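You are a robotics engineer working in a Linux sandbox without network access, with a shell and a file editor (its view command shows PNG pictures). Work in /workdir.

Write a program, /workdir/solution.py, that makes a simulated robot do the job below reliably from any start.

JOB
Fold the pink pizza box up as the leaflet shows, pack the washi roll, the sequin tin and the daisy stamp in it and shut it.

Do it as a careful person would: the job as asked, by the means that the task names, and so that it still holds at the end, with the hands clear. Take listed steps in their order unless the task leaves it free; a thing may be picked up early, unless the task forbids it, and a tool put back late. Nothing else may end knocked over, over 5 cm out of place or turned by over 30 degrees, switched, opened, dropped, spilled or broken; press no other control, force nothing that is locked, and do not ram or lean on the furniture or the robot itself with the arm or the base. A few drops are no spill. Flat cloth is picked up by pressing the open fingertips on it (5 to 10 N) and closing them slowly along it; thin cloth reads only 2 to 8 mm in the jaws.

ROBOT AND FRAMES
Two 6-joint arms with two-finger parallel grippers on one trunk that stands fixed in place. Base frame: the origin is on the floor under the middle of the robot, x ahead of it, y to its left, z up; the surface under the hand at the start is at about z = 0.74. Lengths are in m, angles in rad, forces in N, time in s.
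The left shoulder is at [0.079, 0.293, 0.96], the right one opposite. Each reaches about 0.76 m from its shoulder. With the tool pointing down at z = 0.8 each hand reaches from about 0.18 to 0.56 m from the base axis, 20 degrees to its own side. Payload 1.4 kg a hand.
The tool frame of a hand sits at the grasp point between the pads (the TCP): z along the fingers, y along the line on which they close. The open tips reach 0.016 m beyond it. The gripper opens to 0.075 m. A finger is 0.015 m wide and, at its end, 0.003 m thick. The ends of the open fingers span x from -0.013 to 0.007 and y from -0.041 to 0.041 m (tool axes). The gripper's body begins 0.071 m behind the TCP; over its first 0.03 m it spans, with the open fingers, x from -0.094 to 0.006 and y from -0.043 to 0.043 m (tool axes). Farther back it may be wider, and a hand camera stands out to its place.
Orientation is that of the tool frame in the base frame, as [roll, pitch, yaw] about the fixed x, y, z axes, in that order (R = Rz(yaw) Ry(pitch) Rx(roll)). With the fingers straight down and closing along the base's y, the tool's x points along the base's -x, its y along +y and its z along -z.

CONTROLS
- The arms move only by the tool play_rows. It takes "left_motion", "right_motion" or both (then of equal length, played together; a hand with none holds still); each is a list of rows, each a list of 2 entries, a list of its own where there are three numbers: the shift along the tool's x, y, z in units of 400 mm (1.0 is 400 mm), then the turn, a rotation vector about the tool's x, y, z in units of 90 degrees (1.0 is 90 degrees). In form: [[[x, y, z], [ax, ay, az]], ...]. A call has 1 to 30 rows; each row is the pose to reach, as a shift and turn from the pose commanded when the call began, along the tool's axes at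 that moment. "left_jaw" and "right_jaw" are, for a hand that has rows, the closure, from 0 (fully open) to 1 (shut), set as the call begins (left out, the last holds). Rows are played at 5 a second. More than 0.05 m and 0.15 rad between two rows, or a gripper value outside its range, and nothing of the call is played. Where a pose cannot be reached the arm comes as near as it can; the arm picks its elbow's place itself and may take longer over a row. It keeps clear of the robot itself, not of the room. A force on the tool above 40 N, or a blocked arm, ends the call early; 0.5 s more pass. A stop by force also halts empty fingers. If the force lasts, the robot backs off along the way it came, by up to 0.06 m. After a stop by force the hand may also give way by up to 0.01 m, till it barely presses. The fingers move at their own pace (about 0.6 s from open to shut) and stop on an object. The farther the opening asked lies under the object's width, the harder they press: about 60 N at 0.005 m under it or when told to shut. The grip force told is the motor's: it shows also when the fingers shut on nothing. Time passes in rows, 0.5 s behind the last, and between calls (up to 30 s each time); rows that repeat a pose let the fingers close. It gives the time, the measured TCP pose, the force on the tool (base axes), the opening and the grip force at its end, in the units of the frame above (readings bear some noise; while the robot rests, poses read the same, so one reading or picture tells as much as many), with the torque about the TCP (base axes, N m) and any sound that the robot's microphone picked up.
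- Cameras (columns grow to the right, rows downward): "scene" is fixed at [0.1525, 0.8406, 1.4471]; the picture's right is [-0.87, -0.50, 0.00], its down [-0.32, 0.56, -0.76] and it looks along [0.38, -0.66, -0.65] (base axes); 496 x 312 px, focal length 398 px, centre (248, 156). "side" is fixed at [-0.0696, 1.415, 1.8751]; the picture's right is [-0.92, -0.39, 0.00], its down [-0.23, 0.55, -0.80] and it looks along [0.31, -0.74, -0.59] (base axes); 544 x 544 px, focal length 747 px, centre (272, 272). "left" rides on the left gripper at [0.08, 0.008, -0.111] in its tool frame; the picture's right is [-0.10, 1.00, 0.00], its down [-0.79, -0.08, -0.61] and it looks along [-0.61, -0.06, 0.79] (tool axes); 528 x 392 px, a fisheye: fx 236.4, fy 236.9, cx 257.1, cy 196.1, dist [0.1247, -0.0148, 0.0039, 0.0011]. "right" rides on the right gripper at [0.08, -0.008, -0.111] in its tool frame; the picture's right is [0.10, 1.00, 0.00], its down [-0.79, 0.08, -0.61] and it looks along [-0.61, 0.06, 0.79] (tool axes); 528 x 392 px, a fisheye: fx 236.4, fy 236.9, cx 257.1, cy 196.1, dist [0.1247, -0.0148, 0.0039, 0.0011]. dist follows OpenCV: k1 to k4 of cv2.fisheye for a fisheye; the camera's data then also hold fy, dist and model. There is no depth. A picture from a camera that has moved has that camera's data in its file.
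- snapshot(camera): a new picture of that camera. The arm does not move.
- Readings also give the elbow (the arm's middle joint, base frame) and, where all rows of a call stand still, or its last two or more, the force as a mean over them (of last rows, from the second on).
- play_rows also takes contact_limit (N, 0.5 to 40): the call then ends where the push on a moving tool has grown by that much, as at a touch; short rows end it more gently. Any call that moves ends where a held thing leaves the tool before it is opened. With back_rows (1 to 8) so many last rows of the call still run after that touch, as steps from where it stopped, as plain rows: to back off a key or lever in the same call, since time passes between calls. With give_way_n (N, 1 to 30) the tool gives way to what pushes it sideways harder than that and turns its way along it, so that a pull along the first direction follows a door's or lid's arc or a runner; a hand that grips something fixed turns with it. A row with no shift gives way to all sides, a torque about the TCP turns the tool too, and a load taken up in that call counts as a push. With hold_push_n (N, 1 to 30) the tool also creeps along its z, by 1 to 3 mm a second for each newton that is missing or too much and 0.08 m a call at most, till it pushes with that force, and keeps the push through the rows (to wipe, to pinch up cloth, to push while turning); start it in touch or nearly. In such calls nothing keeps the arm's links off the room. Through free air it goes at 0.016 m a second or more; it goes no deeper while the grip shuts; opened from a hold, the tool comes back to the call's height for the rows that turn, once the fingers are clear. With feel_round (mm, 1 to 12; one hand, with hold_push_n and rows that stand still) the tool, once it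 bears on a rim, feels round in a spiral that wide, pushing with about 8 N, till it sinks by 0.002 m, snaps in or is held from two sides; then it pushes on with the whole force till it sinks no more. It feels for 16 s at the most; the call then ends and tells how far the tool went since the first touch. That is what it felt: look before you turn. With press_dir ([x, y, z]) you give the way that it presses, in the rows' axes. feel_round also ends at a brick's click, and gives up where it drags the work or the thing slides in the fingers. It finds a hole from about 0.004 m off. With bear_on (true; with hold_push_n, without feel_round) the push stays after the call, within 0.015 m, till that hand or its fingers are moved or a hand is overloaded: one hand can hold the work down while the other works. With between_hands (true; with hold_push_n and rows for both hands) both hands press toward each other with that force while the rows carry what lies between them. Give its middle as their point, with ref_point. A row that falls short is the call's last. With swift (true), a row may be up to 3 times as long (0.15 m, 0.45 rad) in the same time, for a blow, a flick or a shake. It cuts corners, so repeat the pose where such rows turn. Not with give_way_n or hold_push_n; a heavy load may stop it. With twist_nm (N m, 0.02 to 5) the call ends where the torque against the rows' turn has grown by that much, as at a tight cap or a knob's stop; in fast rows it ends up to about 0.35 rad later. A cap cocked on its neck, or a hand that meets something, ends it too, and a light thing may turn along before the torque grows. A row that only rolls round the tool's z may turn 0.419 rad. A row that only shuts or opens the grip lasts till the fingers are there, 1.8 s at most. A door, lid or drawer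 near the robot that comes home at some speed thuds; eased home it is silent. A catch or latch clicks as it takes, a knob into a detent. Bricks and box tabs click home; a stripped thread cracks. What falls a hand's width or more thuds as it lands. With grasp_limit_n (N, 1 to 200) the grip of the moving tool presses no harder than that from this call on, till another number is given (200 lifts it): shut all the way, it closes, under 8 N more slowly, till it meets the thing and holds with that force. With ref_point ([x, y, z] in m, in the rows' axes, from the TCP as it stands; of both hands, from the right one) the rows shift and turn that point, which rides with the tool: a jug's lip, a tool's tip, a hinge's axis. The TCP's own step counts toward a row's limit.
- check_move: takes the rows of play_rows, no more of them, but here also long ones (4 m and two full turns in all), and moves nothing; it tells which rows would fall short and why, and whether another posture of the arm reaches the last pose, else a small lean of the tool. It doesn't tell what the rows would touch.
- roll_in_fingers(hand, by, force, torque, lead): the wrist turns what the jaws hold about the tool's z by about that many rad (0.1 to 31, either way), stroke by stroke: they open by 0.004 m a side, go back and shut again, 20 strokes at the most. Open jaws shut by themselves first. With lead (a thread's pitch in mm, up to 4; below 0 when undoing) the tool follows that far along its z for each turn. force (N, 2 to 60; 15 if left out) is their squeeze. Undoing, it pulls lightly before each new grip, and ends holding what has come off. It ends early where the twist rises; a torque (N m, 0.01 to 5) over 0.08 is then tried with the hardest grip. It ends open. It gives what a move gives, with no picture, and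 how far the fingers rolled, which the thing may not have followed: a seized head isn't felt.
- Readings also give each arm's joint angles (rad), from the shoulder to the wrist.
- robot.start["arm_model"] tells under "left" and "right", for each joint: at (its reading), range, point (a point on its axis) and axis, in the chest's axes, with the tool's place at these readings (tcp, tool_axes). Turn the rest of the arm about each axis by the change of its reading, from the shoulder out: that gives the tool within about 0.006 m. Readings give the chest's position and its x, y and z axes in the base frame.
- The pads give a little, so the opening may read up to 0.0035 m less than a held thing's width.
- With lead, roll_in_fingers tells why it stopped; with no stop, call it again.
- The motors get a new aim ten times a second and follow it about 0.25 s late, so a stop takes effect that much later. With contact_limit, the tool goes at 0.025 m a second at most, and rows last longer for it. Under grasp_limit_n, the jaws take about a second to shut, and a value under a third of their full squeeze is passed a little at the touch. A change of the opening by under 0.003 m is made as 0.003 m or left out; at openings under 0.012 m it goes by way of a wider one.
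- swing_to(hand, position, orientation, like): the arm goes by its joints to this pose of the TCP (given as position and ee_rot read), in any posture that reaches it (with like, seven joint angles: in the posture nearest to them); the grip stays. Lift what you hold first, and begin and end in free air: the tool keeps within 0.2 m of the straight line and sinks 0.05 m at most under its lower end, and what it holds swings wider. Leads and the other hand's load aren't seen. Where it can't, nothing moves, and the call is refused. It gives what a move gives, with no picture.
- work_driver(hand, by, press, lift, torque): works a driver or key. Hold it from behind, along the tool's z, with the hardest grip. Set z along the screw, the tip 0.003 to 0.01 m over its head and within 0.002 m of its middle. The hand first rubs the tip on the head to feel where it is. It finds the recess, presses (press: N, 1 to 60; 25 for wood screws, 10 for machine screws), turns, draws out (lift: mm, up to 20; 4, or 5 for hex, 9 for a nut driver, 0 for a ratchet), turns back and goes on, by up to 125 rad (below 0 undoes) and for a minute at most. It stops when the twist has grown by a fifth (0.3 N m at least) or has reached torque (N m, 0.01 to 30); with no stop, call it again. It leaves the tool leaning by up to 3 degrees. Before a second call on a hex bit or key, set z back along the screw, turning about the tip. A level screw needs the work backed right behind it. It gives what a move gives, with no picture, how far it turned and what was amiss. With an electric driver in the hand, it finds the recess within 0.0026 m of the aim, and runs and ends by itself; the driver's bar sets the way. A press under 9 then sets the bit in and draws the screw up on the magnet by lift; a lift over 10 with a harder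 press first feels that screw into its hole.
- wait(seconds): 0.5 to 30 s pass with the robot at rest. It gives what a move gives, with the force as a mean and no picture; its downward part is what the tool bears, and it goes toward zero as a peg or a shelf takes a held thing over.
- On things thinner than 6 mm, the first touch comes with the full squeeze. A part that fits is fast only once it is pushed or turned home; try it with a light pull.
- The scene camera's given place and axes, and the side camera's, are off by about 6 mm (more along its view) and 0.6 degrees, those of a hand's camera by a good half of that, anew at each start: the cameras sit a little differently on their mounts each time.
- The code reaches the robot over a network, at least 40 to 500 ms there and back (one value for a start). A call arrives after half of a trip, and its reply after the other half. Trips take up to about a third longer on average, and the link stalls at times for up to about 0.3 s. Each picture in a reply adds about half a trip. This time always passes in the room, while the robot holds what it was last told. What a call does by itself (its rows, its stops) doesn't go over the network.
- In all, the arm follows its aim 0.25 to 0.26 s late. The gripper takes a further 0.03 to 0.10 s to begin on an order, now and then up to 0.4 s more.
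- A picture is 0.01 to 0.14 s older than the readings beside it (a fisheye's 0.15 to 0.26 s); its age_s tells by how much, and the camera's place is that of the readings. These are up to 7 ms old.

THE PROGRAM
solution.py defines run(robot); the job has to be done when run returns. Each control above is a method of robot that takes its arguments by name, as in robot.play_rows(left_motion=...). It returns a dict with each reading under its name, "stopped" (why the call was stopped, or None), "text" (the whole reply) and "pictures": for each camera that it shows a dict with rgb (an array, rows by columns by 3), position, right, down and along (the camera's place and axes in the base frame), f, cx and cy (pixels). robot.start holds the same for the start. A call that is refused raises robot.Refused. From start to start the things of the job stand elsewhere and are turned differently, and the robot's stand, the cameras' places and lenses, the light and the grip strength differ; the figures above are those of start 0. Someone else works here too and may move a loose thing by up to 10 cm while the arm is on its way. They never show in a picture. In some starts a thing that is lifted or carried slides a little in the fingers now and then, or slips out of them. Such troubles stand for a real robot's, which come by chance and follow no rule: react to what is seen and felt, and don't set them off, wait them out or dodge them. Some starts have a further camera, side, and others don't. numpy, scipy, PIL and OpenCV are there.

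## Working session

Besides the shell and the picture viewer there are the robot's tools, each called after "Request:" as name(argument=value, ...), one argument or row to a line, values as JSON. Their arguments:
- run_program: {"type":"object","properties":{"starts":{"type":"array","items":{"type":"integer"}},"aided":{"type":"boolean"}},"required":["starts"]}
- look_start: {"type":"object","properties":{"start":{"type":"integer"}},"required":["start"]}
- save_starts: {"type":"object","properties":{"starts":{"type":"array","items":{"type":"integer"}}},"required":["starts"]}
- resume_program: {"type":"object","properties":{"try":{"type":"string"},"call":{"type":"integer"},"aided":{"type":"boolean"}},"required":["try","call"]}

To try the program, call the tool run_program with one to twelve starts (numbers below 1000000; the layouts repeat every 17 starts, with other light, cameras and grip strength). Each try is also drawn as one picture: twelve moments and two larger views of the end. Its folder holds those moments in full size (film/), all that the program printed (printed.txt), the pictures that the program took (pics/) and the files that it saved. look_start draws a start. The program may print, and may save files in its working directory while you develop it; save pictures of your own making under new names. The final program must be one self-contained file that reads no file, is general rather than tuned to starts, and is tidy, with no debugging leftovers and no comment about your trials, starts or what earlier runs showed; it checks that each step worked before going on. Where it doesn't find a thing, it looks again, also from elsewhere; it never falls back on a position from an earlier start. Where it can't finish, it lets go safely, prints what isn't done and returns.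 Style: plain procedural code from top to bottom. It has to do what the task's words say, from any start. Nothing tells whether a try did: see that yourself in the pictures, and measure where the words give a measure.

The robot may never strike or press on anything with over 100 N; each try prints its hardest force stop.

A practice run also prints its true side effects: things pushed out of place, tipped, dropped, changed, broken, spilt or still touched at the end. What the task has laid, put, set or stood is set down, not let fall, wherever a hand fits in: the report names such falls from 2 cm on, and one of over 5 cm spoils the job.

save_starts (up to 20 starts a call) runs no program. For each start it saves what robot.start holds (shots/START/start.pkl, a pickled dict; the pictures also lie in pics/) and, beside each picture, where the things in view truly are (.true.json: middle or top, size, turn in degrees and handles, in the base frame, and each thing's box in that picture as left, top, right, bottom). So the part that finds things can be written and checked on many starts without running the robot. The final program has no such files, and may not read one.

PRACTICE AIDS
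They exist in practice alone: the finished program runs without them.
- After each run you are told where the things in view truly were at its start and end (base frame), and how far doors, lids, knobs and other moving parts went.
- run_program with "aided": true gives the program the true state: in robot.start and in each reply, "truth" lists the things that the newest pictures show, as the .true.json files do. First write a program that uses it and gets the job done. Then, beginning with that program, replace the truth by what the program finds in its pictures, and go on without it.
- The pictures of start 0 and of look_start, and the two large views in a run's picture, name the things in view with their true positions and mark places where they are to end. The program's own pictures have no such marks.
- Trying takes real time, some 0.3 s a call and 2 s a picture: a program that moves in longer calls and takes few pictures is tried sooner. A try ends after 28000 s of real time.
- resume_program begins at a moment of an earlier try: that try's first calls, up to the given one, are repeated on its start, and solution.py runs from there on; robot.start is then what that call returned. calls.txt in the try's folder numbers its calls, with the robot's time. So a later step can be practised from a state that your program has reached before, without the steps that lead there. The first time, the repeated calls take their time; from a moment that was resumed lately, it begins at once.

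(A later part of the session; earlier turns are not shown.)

```bash
cd /workdir && wc -l src/*.py dev/*.py && cat src/10_arm.py src/20_state.py src/30_move.py
```

```text
  158 src/10_arm.py
  109 src/20_state.py
  121 src/30_move.py
   78 src/40_box.py
  186 src/50_see.py
   51 src/60_hand.py
   66 src/62_look.py
   73 src/65_drag.py
  188 src/70_fold.py
   54 dev/arm.py
   19 dev/cal1.py
    9 dev/cal2.py
   37 dev/cal3.py
   25 dev/cam.py
   50 dev/core.py
   21 dev/fr1.py
   20 dev/fr2.py
   12 dev/grip1.py
   51 dev/harness.py
   11 dev/last.py
    8 dev/lg.py
   18 dev/lib.py
   56 dev/model.py
   16 dev/mont.py
   35 dev/outline.py
    9 dev/remark.py
   18 dev/t1.py
   15 dev/t2.py
    9 dev/t3.py
   19 dev/tips0.py
   14 dev/top1.py
 1556 total
from types import SimpleNamespace

import cv2
import numpy as np
from scipy.ndimage import gaussian_filter, map_coordinates
from scipy.spatial.transform import Rotation

MM = 0.001
DEG = np.pi / 180
TABLE = 0.74
HANDS = {"left": 1, "right": -1}
X, Y, Z = np.eye(3)


class Trouble(Exception):
    """A step could not be done."""


class Slip(Trouble):
    """The robot felt what it held leave the fingers."""


# ---------------------------------------------------------------- poses

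def turn(axis, angle):
    """Rotation by an angle about a unit axis."""
    x, y, z = axis
    k = np.array([[0, -z, y], [z, 0, -x], [-y, x, 0]])
    return np.eye(3) + np.sin(angle) * k + (1 - np.cos(angle)) * k @ k


def spin(vector):
    """Rotation by a rotation vector."""
    angle = np.linalg.norm(vector)
    return turn(np.asarray(vector) / angle, angle) if angle > 1e-12 else np.eye(3)


def unspin(rot):
    return Rotation.from_matrix(rot).as_rotvec()


def unit(v):
    return np.asarray(v, float) / np.linalg.norm(v)


def pose(at=(0, 0, 0), rot=np.eye(3)):
    m = np.eye(4)
    m[:3, :3], m[:3, 3] = rot, at
    return m


def inverse(m):
    return pose(-m[:3, :3].T @ m[:3, 3], m[:3, :3].T)


def apply(m, points):
    return np.asarray(points) @ m[:3, :3].T + m[:3, 3]


def nudge(six):
    return pose(six[:3], spin(six[3:]))


def shifted(m, by):
    return pose(m[:3, 3] + by, m[:3, :3])


def between(a, b, step=0.02, swing=0.1):
    """Poses on the straight way from a (left out) to b."""
    shift, twist = b[:3, 3] - a[:3, 3], unspin(a[:3, :3].T @ b[:3, :3])
    n = int(max(np.linalg.norm(shift) / step, np.linalg.norm(twist) / swing)) + 1
    return [pose(a[:3, 3] + shift * k / n, a[:3, :3] @ spin(twist * k / n)) for k in range(1, n + 1)]


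def through(poses, step=0.02, swing=0.1):
    return [m for a, b in zip(poses, poses[1:]) for m in between(a, b, step, swing)]


# ---------------------------------------------------------------- the arms
# A hand's pose is that of the middle between its fingertips, with the tool's axes.

DOWN = np.diag([-1.0, 1, -1])
UPPER_ARM, FOREARM, WRIST_LINK = 0.264, np.array([0.245, 0, 0.06]), 0.074
WRIST_TO_TIP = np.array([0.044, 0, 0.1823])
TIP_TO_TCP = pose((0, 0, -0.016))
JOINT_RANGE = np.array([[-2.58, 3.01], [-1.53, 2.05], [0.25, 3.05], [-1.53, 1.53], [0.04, 3.1], [-2.05, 2.05]])
LINK_MASSES = [(1, 1.47, (0, 0, 0.13)), (2, 0.98, (0.12, 0, 0.055)), (3, 0.47, (0.03, 0, -0.06)),
               (4, 0.4, (0, 0, -0.01)), (5, 0.55, (0.005, 0, 0.07))]
STIFFNESS = np.array([80.0, 80, 80, 10, 10, 10])
BACKLASH = np.array([0.003, 0.0012, 0.0004, 0.0008, 0.001, 0.002])


def arm_base(hand):
    return np.array([0.06, 0.3 * HANDS[hand], 0.96])


def links(hand, q):
    """Place and rotation of each joint's link, and the joints' axes."""
    side = HANDS[hand]
    r0 = turn(Z, -side * q[0])
    r1 = r0 @ turn(Y, q[1])
    r2 = r1 @ turn(Y, q[2] - np.pi / 2)
    r3 = r2 @ turn(Y, q[3] - np.pi / 2)
    r4 = r3 @ turn(X, side * (q[4] - np.pi / 2))
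    r5 = r4 @ turn(Z, side * q[5]) @ DOWN
    p0 = arm_base(hand)
    p1 = p0 + r0[:, 0] * 0.02
    p2 = p1 + r1[:, 2] * UPPER_ARM
    p3 = p2 + r2 @ FOREARM
    p4 = p3 - r3[:, 2] * WRIST_LINK
    axes = np.array([-side * Z, r0[:, 1], r0[:, 1], r0[:, 1], side * r3[:, 0], side * r4[:, 2]])
    return np.array([p0, p1, p2, p3, p4, p4]), (r0, r1, r2, r3, r4, r5), axes


def forward(hand, q):
    places, rots, _ = links(hand, q)
    return pose(places[5] + rots[5] @ WRIST_TO_TIP, rots[5])


def jacobian(hand, q):
    """Speed of the fingertips for each joint."""
    places, rots, axes = links(hand, q)
    return np.cross(axes, places[5] + rots[5] @ WRIST_TO_TIP - places).T


def weight_torques(hand, q):
    places, rots, axes = links(hand, q)
    torques = np.zeros(6)
    for link, mass, middle in LINK_MASSES:
        arm = places[link] + rots[link] @ middle - places[:link + 1]
        torques[:link + 1] += 9.81 * mass * (arm[:, 0] * axes[:link + 1, 1] - arm[:, 1] * axes[:link + 1, 0])
    return torques


def joints_for(hand, tip):
    """Joint angles for a pose; beyond reach, the elbow comes out under its range."""
    side = HANDS[hand]
    wrist = tip[:3, 3] - tip[:3, :3] @ WRIST_TO_TIP - arm_base(hand)
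    heading = np.arctan2(wrist[1], wrist[0])
    m = turn(Z, -heading) @ tip[:3, :3] @ DOWN
    pitch, lean, roll = np.arctan2(m[0, 2], m[2, 2]), np.arcsin(np.clip(-m[1, 2], -1, 1)), np.arctan2(m[1, 0], m[1, 1])
    out = np.hypot(wrist[0], wrist[1]) - 0.02 + WRIST_LINK * np.sin(pitch)
    up = wrist[2] + WRIST_LINK * np.cos(pitch)
    fore = np.linalg.norm(FOREARM)
    cosine = (out ** 2 + up ** 2 - UPPER_ARM ** 2 - fore ** 2) / (2 * UPPER_ARM * fore)
    bend = np.arccos(np.clip(cosine, -1, 1)) - max(cosine - 1, 0)
    shoulder = np.arctan2(out, up) - np.arctan2(fore * np.sin(bend), UPPER_ARM + fore * np.cos(bend))
    elbow = bend + np.arctan2(FOREARM[2], FOREARM[0])
    return np.array([-side * heading, shoulder, elbow, pitch - shoulder - elbow + np.pi,
                     np.pi / 2 + side * lean, side * roll])


def joint_room(hand, tip):
    """How far (rad) the tightest joint is from its end; a nearly straight elbow counts as tight."""
    q = joints_for(hand, tip)
    room = np.minimum(q - JOINT_RANGE[:, 0], JOINT_RANGE[:, 1] - q)
    room[2] = min(room[2], 0.5 * (q[2] - JOINT_RANGE[2, 0]))
    return room.min()
# ---------------------------------------------------------------- what is known
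# One Kalman filter holds each arm's errors, the fixed cameras' errors, the box's place and its creases.

HINGES = ["left side", "right side", "left front ear", "right front ear", "left back ear", "right back ear",
          "front wall", "wall top", "inner wall", "back wall", "lid", "left wing", "right wing", "flap", "floor"]
ARM_ERRORS = {
    "zero": ([0, 0, 0, 0, 0, 0], [0.015, 0.015, 0.015, 0.025, 0.025, 0.025]),
    "sag": ([0.001, 0.0007, 0.0013, 0.006, 0.018, 0.005], [1e-5, 0.0006, 0.001, 0.005, 0.012, 0.005]),
    "base": ([0] * 6, [0.004] * 3 + [0.008] * 3),
    "mount": ([0] * 6, [0.003] * 3 + [0.006] * 3),
    "drift": ([0] * 6, [0.0012] * 3 + [0.003] * 3)}
UNKNOWNS = {(hand, name): prior for hand in HANDS for name, prior in ARM_ERRORS.items()}
UNKNOWNS.update({camera: ([0] * 6, [0.007] * 3 + [0.011] * 3) for camera in ("scene", "side")})
UNKNOWNS["box"] = ([0] * 3, [0.02, 0.02, 0.1])
UNKNOWNS.update({hinge: ([0], [0.1 * DEG]) for hinge in HINGES})
ENDS = np.cumsum([len(mean) for mean, _ in UNKNOWNS.values()])
SLOT = {key: np.arange(end - len(mean), end) for (key, (mean, _)), end in zip(UNKNOWNS.items(), ENDS)}
HINGE_SLOTS = np.concatenate([SLOT[hinge] for hinge in HINGES])


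def read_tcp(reply, hand):
    return pose(reply[hand + "_position"], Rotation.from_euler("xyz", reply[hand + "_ee_rot"]).as_matrix())


def given_camera(picture):
    return pose(picture["position"], np.array([picture["right"], picture["down"], picture["along"]]).T)


def new_rig(robot):
    start = robot.start
    rig = SimpleNamespace(robot=robot, reply=start, ordered={}, heading={}, mount={}, aim={}, jaw={}, push={})
    rig.x = np.concatenate([mean for mean, _ in UNKNOWNS.values()]).astype(float)
    rig.cov = np.diag(np.concatenate([spread for _, spread in UNKNOWNS.values()]) ** 2)
    rig.fixed_cameras = [name for name in ("scene", "side") if name in start["pictures"]]
    for hand in HANDS:
        rig.ordered[hand] = read_tcp(start, hand)
        rig.heading[hand] = np.zeros(6)
        rig.jaw[hand] = 0.0
        rig.push[hand] = np.zeros(3)
        rig.mount[hand] = TIP_TO_TCP @ inverse(rig.ordered[hand]) @ given_camera(start["pictures"][hand])
        rig.aim[hand] = tip_pose(rig, hand)
    return rig


def read_joints(rig, hand):
    return joints_for(hand, read_tcp(rig.reply, hand) @ inverse(TIP_TO_TCP))


def base_error(x, hand):
    about = pose(arm_base(hand))
    return about @ nudge(x[SLOT[hand, "base"]]) @ inverse(about)


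def joint_error(x, hand, q, heading, push):
    load = weight_torques(hand, q) - jacobian(hand, q).T @ push
    return x[SLOT[hand, "zero"]] + x[SLOT[hand, "sag"]] * load - BACKLASH * heading


def true_tip(x, hand, q, heading, push):
    tip = base_error(x, hand) @ forward(hand, q + joint_error(x, hand, q, heading, push))
    drift = x[SLOT[hand, "drift"]]
    return pose(tip[:3, 3] + drift[:3], spin(drift[3:]) @ tip[:3, :3])


def tip_pose(rig, hand):
    """Where the fingertips truly are."""
    return true_tip(rig.x, hand, read_joints(rig, hand), rig.heading[hand], rig.push[hand])


def motor_angles(rig, hand, tip, push):
    """What the joints read when the fingertips truly have this pose."""
    drift = rig.x[SLOT[hand, "drift"]]
    tip = pose(tip[:3, 3] - drift[:3], spin(-drift[3:]) @ tip[:3, :3])
    q = joints_for(hand, inverse(base_error(rig.x, hand)) @ tip)
    return q - joint_error(rig.x, hand, q, 0, push)


def box_pose(x):
    """The box's frame: on the table under the middle of its floor, y toward the lid."""
    px, py, yaw = x[SLOT["box"]]
    return pose((px, py, TABLE), turn(Z, yaw))


def crease(rig, hinge):
    """A crease's angle in degrees."""
    return float(rig.x[SLOT[hinge][0]]) / DEG


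def forget(rig, key, spread, value=None):
    """Make something uncertain again, around a new value if one is given."""
    slot = SLOT[key]
    rig.cov[slot, :] = 0
    rig.cov[:, slot] = 0
    rig.cov[slot, slot] = np.square(spread)
    if value is not None:
        rig.x[slot] = value


def loosen(rig, key, spread):
    rig.cov[SLOT[key], SLOT[key]] += np.square(spread)


def fade_drift(rig, hand, keep):
    """What a picture showed of an arm's leftover error holds less the farther the arm moves."""
    slot = SLOT[hand, "drift"]
    rig.x[slot] *= keep
    rig.cov[slot, :] *= keep
    rig.cov[:, slot] *= keep
    loosen(rig, (hand, "drift"), np.array(ARM_ERRORS["drift"][1]) * np.sqrt(1 - keep ** 2))
# ---------------------------------------------------------------- moving

NO_PUSH = np.zeros(3)


def dead_band(hand, q):
    """How far each joint trails its order through friction."""
    return np.array([0.007, 0.014, 0.014, 0.014, 0.013, 0.013]) + [0, 0.001, 0, 0, 0, 0] * np.abs(weight_torques(hand, q))


def blend(a, b, share):
    twist = unspin(a[:3, :3].T @ b[:3, :3])
    return pose(a[:3, 3] + share * (b[:3, 3] - a[:3, 3]), a[:3, :3] @ spin(share * twist))


def play(rig, orders, jaws=None, **options):
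    """Send TCP poses to the robot as rows, both hands in step."""
    count = max(len(path) for path in orders.values())
    paths = {hand: [rig.ordered[hand]] + path + path[-1:] * (count - len(path)) for hand, path in orders.items()}
    steps = []
    for i in range(count):
        parts = max(len(between(path[i], path[i + 1], 0.048, 0.145)) for path in paths.values())
        for k in range(1, parts + 1):
            steps.append({hand: blend(path[i], path[i + 1], k / parts) for hand, path in paths.items()})
    for first in range(0, len(steps), 30):
        batch = steps[first:first + 30]
        call = dict(options)
        for hand in paths:
            back = inverse(rig.ordered[hand])
            rows = [back @ step[hand] for step in batch]
            call[hand + "_motion"] = [[(m[:3, 3] / 0.4).tolist(), (unspin(m[:3, :3]) / (np.pi / 2)).tolist()] for m in rows]
            if jaws and hand in jaws:
                call[hand + "_jaw"] = rig.jaw[hand] = float(jaws[hand])
        rig.reply = rig.robot.play_rows(**call)
        cause = rig.reply["stopped"] or next((key for key in rig.reply if "out of reach" in key), None)
        for hand in paths:
            rig.ordered[hand] = read_tcp(rig.reply, hand) if cause else batch[-1][hand]
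            if cause:
                rig.push[hand] = NO_PUSH
                rig.aim[hand] = tip_pose(rig, hand)
        if cause:
            raise (Slip if "left the tool" in cause else Trouble)(f"a move ended early: {cause}")


def follow(rig, paths, pushes=None, jaws=None, rest=1, **options):
    """Move the fingertips through poses, one a row, leading each joint by its friction.

    pushes gives a hand a force (base axes) to bear on what it touches: one to build up to, or one a row."""
    orders = {}
    for hand, path in paths.items():
        before = start = motor_angles(rig, hand, rig.aim[hand], rig.push[hand])
        forces = np.asarray((pushes or {}).get(hand, rig.push[hand]), float)
        if forces.ndim == 1:
            path = path + path[-1:] * (int(np.linalg.norm(forces - rig.push[hand]) / 2.5) - len(path))
            forces = np.linspace(rig.push[hand], forces, len(path) + 1)[1:]
        orders[hand] = []
        last = joints_for(hand, rig.aim[hand])
        for tip, force in zip(path, forces):
            if joint_room(hand, tip) < -0.02:
                raise Trouble(f"the {hand} arm can't reach {np.round(tip[:3, 3], 3)}")
            q, plain = motor_angles(rig, hand, tip, force), joints_for(hand, tip)
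            heading = rig.heading[hand] = np.clip(rig.heading[hand] + (plain - last) / 0.002, -1, 1)
            lead = heading * (dead_band(hand, q) + BACKLASH) + jacobian(hand, q).T @ force / STIFFNESS
            ordered = np.clip(q + lead, JOINT_RANGE[:, 0] + 0.01, JOINT_RANGE[:, 1] - 0.01)
            orders[hand].append(forward(hand, ordered) @ TIP_TO_TCP)
            before, last = q, plain
        orders[hand] += orders[hand][-1:] * rest
        rig.aim[hand], rig.push[hand] = path[-1], forces[-1]
        fade_drift(rig, hand, np.exp(-np.linalg.norm(before - start)))
    play(rig, orders, jaws, **options)


def go(rig, hand, *poses, jaw=None, push=None, step=0.02, swing=0.1, **options):
    """Move one hand along straight lines through the poses."""
    follow(rig, {hand: through([rig.aim[hand], *poses], step, swing)},
           None if push is None else {hand: push}, None if jaw is None else {hand: jaw}, **options)


def bear(rig, **pushes):
    """Change what the hands push with, where they are."""
    follow(rig, {hand: [rig.aim[hand]] for hand in pushes}, pushes)


def arc_by_joints(hand, a, b):
    """Poses from a (left out) to b with all joints turning evenly."""
    qa, qb = joints_for(hand, a), joints_for(hand, b)
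    count = int(max(np.abs(qb - qa).max() / 0.11, np.linalg.norm(b[:3, 3] - a[:3, 3]) / 0.03)) + 1
    return [forward(hand, qa + (qb - qa) * k / count) for k in range(1, count + 1)]


def reachable(hand, tip):
    """The pose itself, or one near it where a joint would run out."""
    margin = np.array([0.02, 0.02, 0.04, 0.02, 0.02, 0.02])
    return forward(hand, np.clip(joints_for(hand, tip), JOINT_RANGE[:, 0] + margin, JOINT_RANGE[:, 1] - margin))


def raised(hand, tip, height):
    """The same pose, no lower than a height over the table."""
    return reachable(hand, shifted(tip, Z * max(TABLE + height - tip[2, 3], 0)))


def travel_path(rig, hand, tip, height):
    """Up to a height over the table, across and down to a pose."""
    a, b = raised(hand, rig.aim[hand], height), raised(hand, tip, height)
    across = [raised(hand, m, height) for m in arc_by_joints(hand, a, b)]
    return [reachable(hand, m) for m in between(rig.aim[hand], a, 0.02) + across + between(b, tip, 0.02)]


def travel(rig, height=0.09, jaws=None, **tips):
    follow(rig, {hand: travel_path(rig, hand, tip, height) for hand, tip in tips.items()}, jaws=jaws, rest=2)


def insist(rig, *hands, most=6.0):
    """Push so much harder that the fingertips get to where they were sent."""
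    pushes = {}
    for hand in hands:
        speeds = jacobian(hand, read_joints(rig, hand))
        give = speeds / STIFFNESS @ speeds.T
        force = rig.push[hand] + np.linalg.solve(give + 0.001 * np.eye(3), (rig.aim[hand] - tip_pose(rig, hand))[:3, 3])
        pushes[hand] = force * min(most / (np.linalg.norm(force) + 1e-9), 1)
    bear(rig, **pushes)
```

```bash
cd /workdir && cat src/40_box.py src/50_see.py
```

```text
# ---------------------------------------------------------------- the box
# Panels of the flat blank in mm: parent, a point of the crease, the crease's axis, the outline.

BOARD = 0.0028


def both_sides(name, parent, pivot, axis, outline):
    mirrored = [(-x, y) for x, y in outline[::-1]]
    parents = [side + " " + parent if parent == "side" else parent for side in ("right", "left")]
    return {"right " + name: (parents[0], pivot, axis, outline),
            "left " + name: (parents[1], (-pivot[0], pivot[1]), (axis[0], -axis[1]), mirrored)}


def symmetric(half):
    return half + [(-x, y) for x, y in half[::-1]]


PANELS = {
    "floor": ("table", (0, -70.6), (1, 0), symmetric([(76.5, -69.2), (76.5, 69.2)])),
    **both_sides("side", "floor", (76.5, 0), (0, -1), [(76.5, -65.8), (124.8, -65.8), (124.8, 65.8), (76.5, 65.8)]),
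    **both_sides("front ear", "side", (0, -65.8), (-1, 0),
                 [(79.5, -65.8), (79.5, -124.5), (113, -124.5), (123, -105.5), (123, -65.8)]),
    **both_sides("back ear", "side", (0, 65.8), (1, 0),
                 [(79.5, 65.8), (123, 65.8), (123, 101), (113, 120.5), (79.5, 120.5)]),
    "front wall": ("floor", (0, -69.2), (-1, 0), symmetric([(77.7, -117.1), (77.7, -69.2)])),
    "wall top": ("front wall", (0, -117.1), (-1, 0), symmetric([(74.4, -123.8), (74.4, -117.1)])),
    "inner wall": ("wall top", (0, -123.8), (-1, 0), symmetric([(72, -169.3), (74.4, -123.8)])),
    "back wall": ("floor", (0, 69.2), (1, 0), symmetric([(76.5, 69.2), (76.5, 117)])),
    "lid": ("back wall", (0, 117), (1, 0), symmetric([(72.3, 117), (72.3, 245.8)])),
    **both_sides("wing", "lid", (71.7, 0), (0, -1),
                 [(72.3, 123), (84, 129.5), (94, 139.5), (104, 152.5), (112.5, 168), (112.5, 222.5), (72.3, 238)]),
    "flap": ("lid", (0, 245.8), (1, 0), symmetric([(68.5, 245.8), (56.5, 284.5)]))}
OUTLINES = {name: np.array([(x, y, 0) for x, y in panel[3]]) * MM for name, panel in PANELS.items()}


def panel_poses(angles):
    """For crease angles (rad, by name): where each panel's flat outline stands in the box's frame."""
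    poses = {}
    for name, (parent, pivot, axis, _) in PANELS.items():
        at, rot = np.array([*pivot, 0]) * MM, turn((*axis, 0), angles[name])
        poses[name] = poses.get(parent, pose((0, 0, BOARD / 2))) @ pose(at - rot @ at, rot)
    return poses


def placed_panels(x):
    frame = box_pose(x)
    return {name: frame @ m for name, m in panel_poses(dict(zip(HINGES, x[HINGE_SLOTS]))).items()}


def edge_samples():
    """Points along the panels' outlines: panel, place, direction along the edge."""
    samples = []
    for number, outline in enumerate(OUTLINES.values()):
        for a, b in zip(outline, np.roll(outline, -1, 0)):
            length = np.linalg.norm(b - a)
            count = int((length - 0.004) / 0.004)
            for s in np.linspace(0.002, length - 0.002, count + 2)[1:-1] if length > 0.009 else ():
                samples.append((number, a + (b - a) * s / length, (b - a) / length))
    return [np.array(column) for column in zip(*samples)]


EDGE_PANEL, EDGE_POINT, EDGE_ALONG = edge_samples()


def first_hit(panels, origin, directions):
    """For rays from one point: distance to the nearest panel (inf for none) and that panel's number."""
    nearest, which = np.full(len(directions), np.inf), np.full(len(directions), -1)
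    for number, (name, outline) in enumerate(OUTLINES.items()):
        back = inverse(panels[name])
        start, ways = apply(back, origin), directions @ back[:3, :3].T
        sides = np.roll(outline, -1, 0) - outline
        outward = np.c_[sides[:, 1], -sides[:, 0]] / np.linalg.norm(sides, axis=1)[:, None]
        for face in (-BOARD / 2, 0, BOARD / 2):
            far = (face - start[2]) / (ways[:, 2] + 1e-12)
            spots = start[:2] + far[:, None] * ways[:, :2]
            inside = (spots @ outward.T - (outline[:, :2] * outward).sum(1) < 0).all(1) & (far > 0) & (far < nearest)
            nearest[inside], which[inside] = far[inside], number
    return nearest, which
# ---------------------------------------------------------------- seeing

OPEN_TIPS = np.array([[0.006, -0.0386, 0], [0.006, 0.0386, 0]])


def project(picture, points):
    """Pixels of points given in the camera's frame."""
    x, y, z = np.moveaxis(points, -1, 0)
    if picture.get("model") == "fisheye":
        off = np.hypot(x, y) + 1e-12
        scale = fisheye_radius(picture, np.arctan2(off, z)) / off
    else:
        scale = 1 / np.maximum(z, 1e-6)
    return np.stack([picture["cx"] + picture["f"] * x * scale,
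                     picture["cy"] + picture.get("fy", picture["f"]) * y * scale], -1)


def fisheye_radius(picture, angle):
    return angle * np.polyval([*picture["dist"][::-1], 1], angle ** 2)


def rays(picture, pixels):
    """Directions, in the camera's frame, through pixels."""
    x = (pixels[..., 0] - picture["cx"]) / picture["f"]
    y = (pixels[..., 1] - picture["cy"]) / picture.get("fy", picture["f"])
    off = np.hypot(x, y) + 1e-12
    if picture.get("model") == "fisheye":
        angles = np.linspace(0, 1.6, 800)
        angle = np.interp(off, fisheye_radius(picture, angles), angles)
    else:
        angle = np.arctan(off)
    return np.stack([x / off * np.sin(angle), y / off * np.sin(angle), np.cos(angle)], -1)


def take(rig, camera):
    """A picture, with what is needed to tell where it was taken from."""
    shot = SimpleNamespace(camera=camera, picture=rig.robot.snapshot(camera=camera)["pictures"][camera])
    if camera in HANDS:
        shot.arm = read_joints(rig, camera), rig.heading[camera], rig.push[camera]
        shot.mount = rig.mount[camera]
    shot.rgb = shot.picture["rgb"].astype(np.float32) + 2
    shot.pink = np.log(shot.rgb[..., 2] / shot.rgb[..., 1])
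    shot.red = np.log(shot.rgb[..., 0] / shot.rgb[..., 1])
    shot.bright = np.log(shot.rgb.mean(-1))
    return shot


def camera_pose(x, shot):
    if shot.camera in HANDS:
        return true_tip(x, shot.camera, *shot.arm) @ shot.mount @ nudge(x[SLOT[shot.camera, "mount"]])
    return given_camera(shot.picture) @ nudge(x[SLOT[shot.camera]])


def camera_slots(shot):
    if shot.camera in HANDS:
        return np.concatenate([SLOT[shot.camera, name] for name in ARM_ERRORS])
    return SLOT[shot.camera]


def sample(image, pixels):
    return map_coordinates(image, [pixels[..., 1], pixels[..., 0]], order=1, cval=np.nan)


def slopes(function, x, slots):
    """A function's value and its derivatives by some of the unknowns."""
    value = function(x)
    matrix = np.zeros((len(value), len(x)))
    for slot in slots:
        moved = x.copy()
        moved[slot] += 1e-6
        matrix[:, slot] = (function(moved) - value) / 1e-6
    return value, matrix


def kalman(x, cov, matrix, misses, weights):
    """Update with misses = measured - predicted, each weighed by one over its variance."""
    information = (matrix * weights[:, None]).T @ matrix
    cov = np.linalg.solve(np.eye(len(x)) + cov @ information, cov)
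    cov = (cov + cov.T) / 2
    return x + cov @ matrix.T @ (weights * misses), cov


def find_fingertip(shot, near):
    """The pixel of the dark point of a finger, or None."""
    u, v = np.round(near).astype(int) - (18, 16)
    window = cv2.resize(np.exp(shot.bright[v:v + 40, u:u + 36]), None, fx=4, fy=4, interpolation=cv2.INTER_CUBIC)
    dark, light = np.percentile(window[-40:], 10), np.median(window[:60])
    if light < 1.8 * dark:
        return None
    _, labels, stats, _ = cv2.connectedComponentsWithStats((window < (dark + light) / 2).astype(np.uint8))
    rows, columns = np.nonzero(labels == 1 + stats[1:, cv2.CC_STAT_AREA].argmax())
    top = rows < rows.min() + 8
    if rows.min() == 0 or np.ptp(columns[top]) > 32:
        return None
    return np.array([u + (columns[top].mean() + 0.5) / 4 - 0.5, v + rows.min() / 4 - 0.5])


def fit_fingertips(rig, shot):
    """Learn from the open fingers how the hand's camera sits. True if both tips were seen."""
    slot = SLOT[shot.camera, "mount"]

    def pixels(x):
        return project(shot.picture, apply(inverse(shot.mount @ nudge(x[slot])), OPEN_TIPS)).ravel()

    expected, matrix = slopes(pixels, rig.x, slot)
    found = [find_fingertip(shot, near) for near in expected.reshape(2, 2)]
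    if any(tip is None for tip in found):
        return False
    rig.x, rig.cov = kalman(rig.x, rig.cov, matrix, np.ravel(found) - expected, np.full(4, 0.5 ** -2))
    return True


def edge_places(x, points, which):
    stack = np.array(list(placed_panels(x).values()))[which]
    return np.einsum("nij,nj->ni", stack[:, :3, :3], points) + stack[:, :3, 3]


def silhouette(x, shot):
    """The edge samples on the box's outline in a picture: panel, point, pixel, outward normal, free width."""
    camera, panels = camera_pose(x, shot), placed_panels(x)
    back = inverse(camera)
    rots = np.array(list(panels.values()))[EDGE_PANEL, :3, :3]
    places = edge_places(x, EDGE_POINT, EDGE_PANEL)
    along = np.einsum("nij,nj->ni", rots, EDGE_ALONG)
    across = np.cross(along, places - camera[:3, 3])
    across /= np.linalg.norm(across, axis=1)[:, None]
    across *= np.sign((across * np.cross(along, rots[:, :, 2])).sum(1))[:, None]
    points = EDGE_POINT + np.outer(np.sign((across * rots[:, :, 2]).sum(1)), Z) * BOARD / 2
    places = edge_places(x, points, EDGE_PANEL)
    pixels = project(shot.picture, apply(back, places))
    ahead = project(shot.picture, apply(back, places + along * 1e-4)) - pixels
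    normals = np.c_[ahead[:, 1], -ahead[:, 0]] / (np.linalg.norm(ahead, axis=1)[:, None] + 1e-12)
    normals *= np.sign((normals * (project(shot.picture, apply(back, places + across * 1e-4)) - pixels)).sum(1))[:, None]
    height, width = shot.pink.shape
    keep = (pixels > 3).all(1) & (pixels < (width - 4, height - 4)).all(1) & (apply(back, places)[:, 2] > 0.02)
    for offset in (0.7, 2.5, 5):
        ways = rays(shot.picture, pixels + offset * normals) @ camera[:3, :3].T
        keep &= first_hit(panels, camera[:3, 3], ways)[1] < 0
    return EDGE_PANEL[keep], points[keep], pixels[keep], normals[keep]


def find_edges(shot, pixels, normals, reach):
    """How far along each normal the pink ends (nan where it doesn't)."""
    steps = np.arange(-reach.max() - 3, reach.max() + 3.1, 0.5)
    line = pixels[:, None] + steps[:, None] * normals[:, None]
    sideways = np.c_[normals[:, 1], -normals[:, 0]][:, None]
    pink, red, bright = (sum(sample(image, line + k * sideways) for k in (-1.5, 0, 1.5)) / 3
                         for image in (shot.pink, shot.red, shot.bright))
    fall = (pink[:, :-4] - pink[:, 4:])[:, 4:-4]
    steps = steps[6:-6]
    plausible = ((bright[:, 12:] > bright[:, :-12] - 0.7) & (bright[:, :-12] > bright[:, 12:] - 1.3)
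                 & (red[:, :-12] > red[:, 12:] - 0.03) & (np.abs(steps) <= reach[:, None]))
    score = np.nan_to_num(np.where(plausible, fall, 0)) * (1 - 0.3 * (steps / reach[:, None]) ** 2)
    rows, best = np.arange(len(pixels)), np.clip(score.argmax(1), 1, len(steps) - 2)
    a, b, c = fall[rows, best - 1], fall[rows, best], fall[rows, best + 1]
    peak = (score[rows, best] > 0.08) & (b >= a) & (b >= c)
    return np.where(peak, steps[best] + 0.25 * (a - c) / (a - 2 * b + c - 1e-9), np.nan)


def fit_box(rig, shot):
    """Update the filter from the box's outline in a picture. Gives the share of the outline that fitted."""
    slots = np.concatenate([camera_slots(shot), SLOT["box"], HINGE_SLOTS])
    x, cov = rig.x, rig.cov
    for widest in (36, 24, 14, 8, 5, 3, 3):
        which, points, pixels, normals = silhouette(x, shot)
        if len(pixels) < 10:
            return 0.0

        def outward(state):
            seen = apply(inverse(camera_pose(state, shot)), edge_places(state, points, which))
            return (project(shot.picture, seen) * normals).sum(1)

        _, matrix = slopes(outward, x, slots)
        reach = np.clip(3 * np.sqrt(np.einsum("ni,ij,nj->n", matrix, rig.cov, matrix)), 3, widest)
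        offsets = find_edges(shot, pixels, normals, reach)
        found = np.isfinite(offsets)
        misses = np.nan_to_num(offsets) + matrix @ (x - rig.x)
        left = np.nan_to_num(offsets)
        for scale in (0.5, 0.3, 0.2):
            weights = found / (1 + (left / np.maximum(scale * reach, 0.7)) ** 2) ** 2 / (0.6 + reach / 8) ** 2
            x, cov = kalman(rig.x, rig.cov, matrix, misses, weights)
            left = misses - matrix @ (x - rig.x)
    share = np.mean(found & (np.abs(left) < 1.2))
    if share > 0.3:
        rig.x, rig.cov = x, cov
    return share
```

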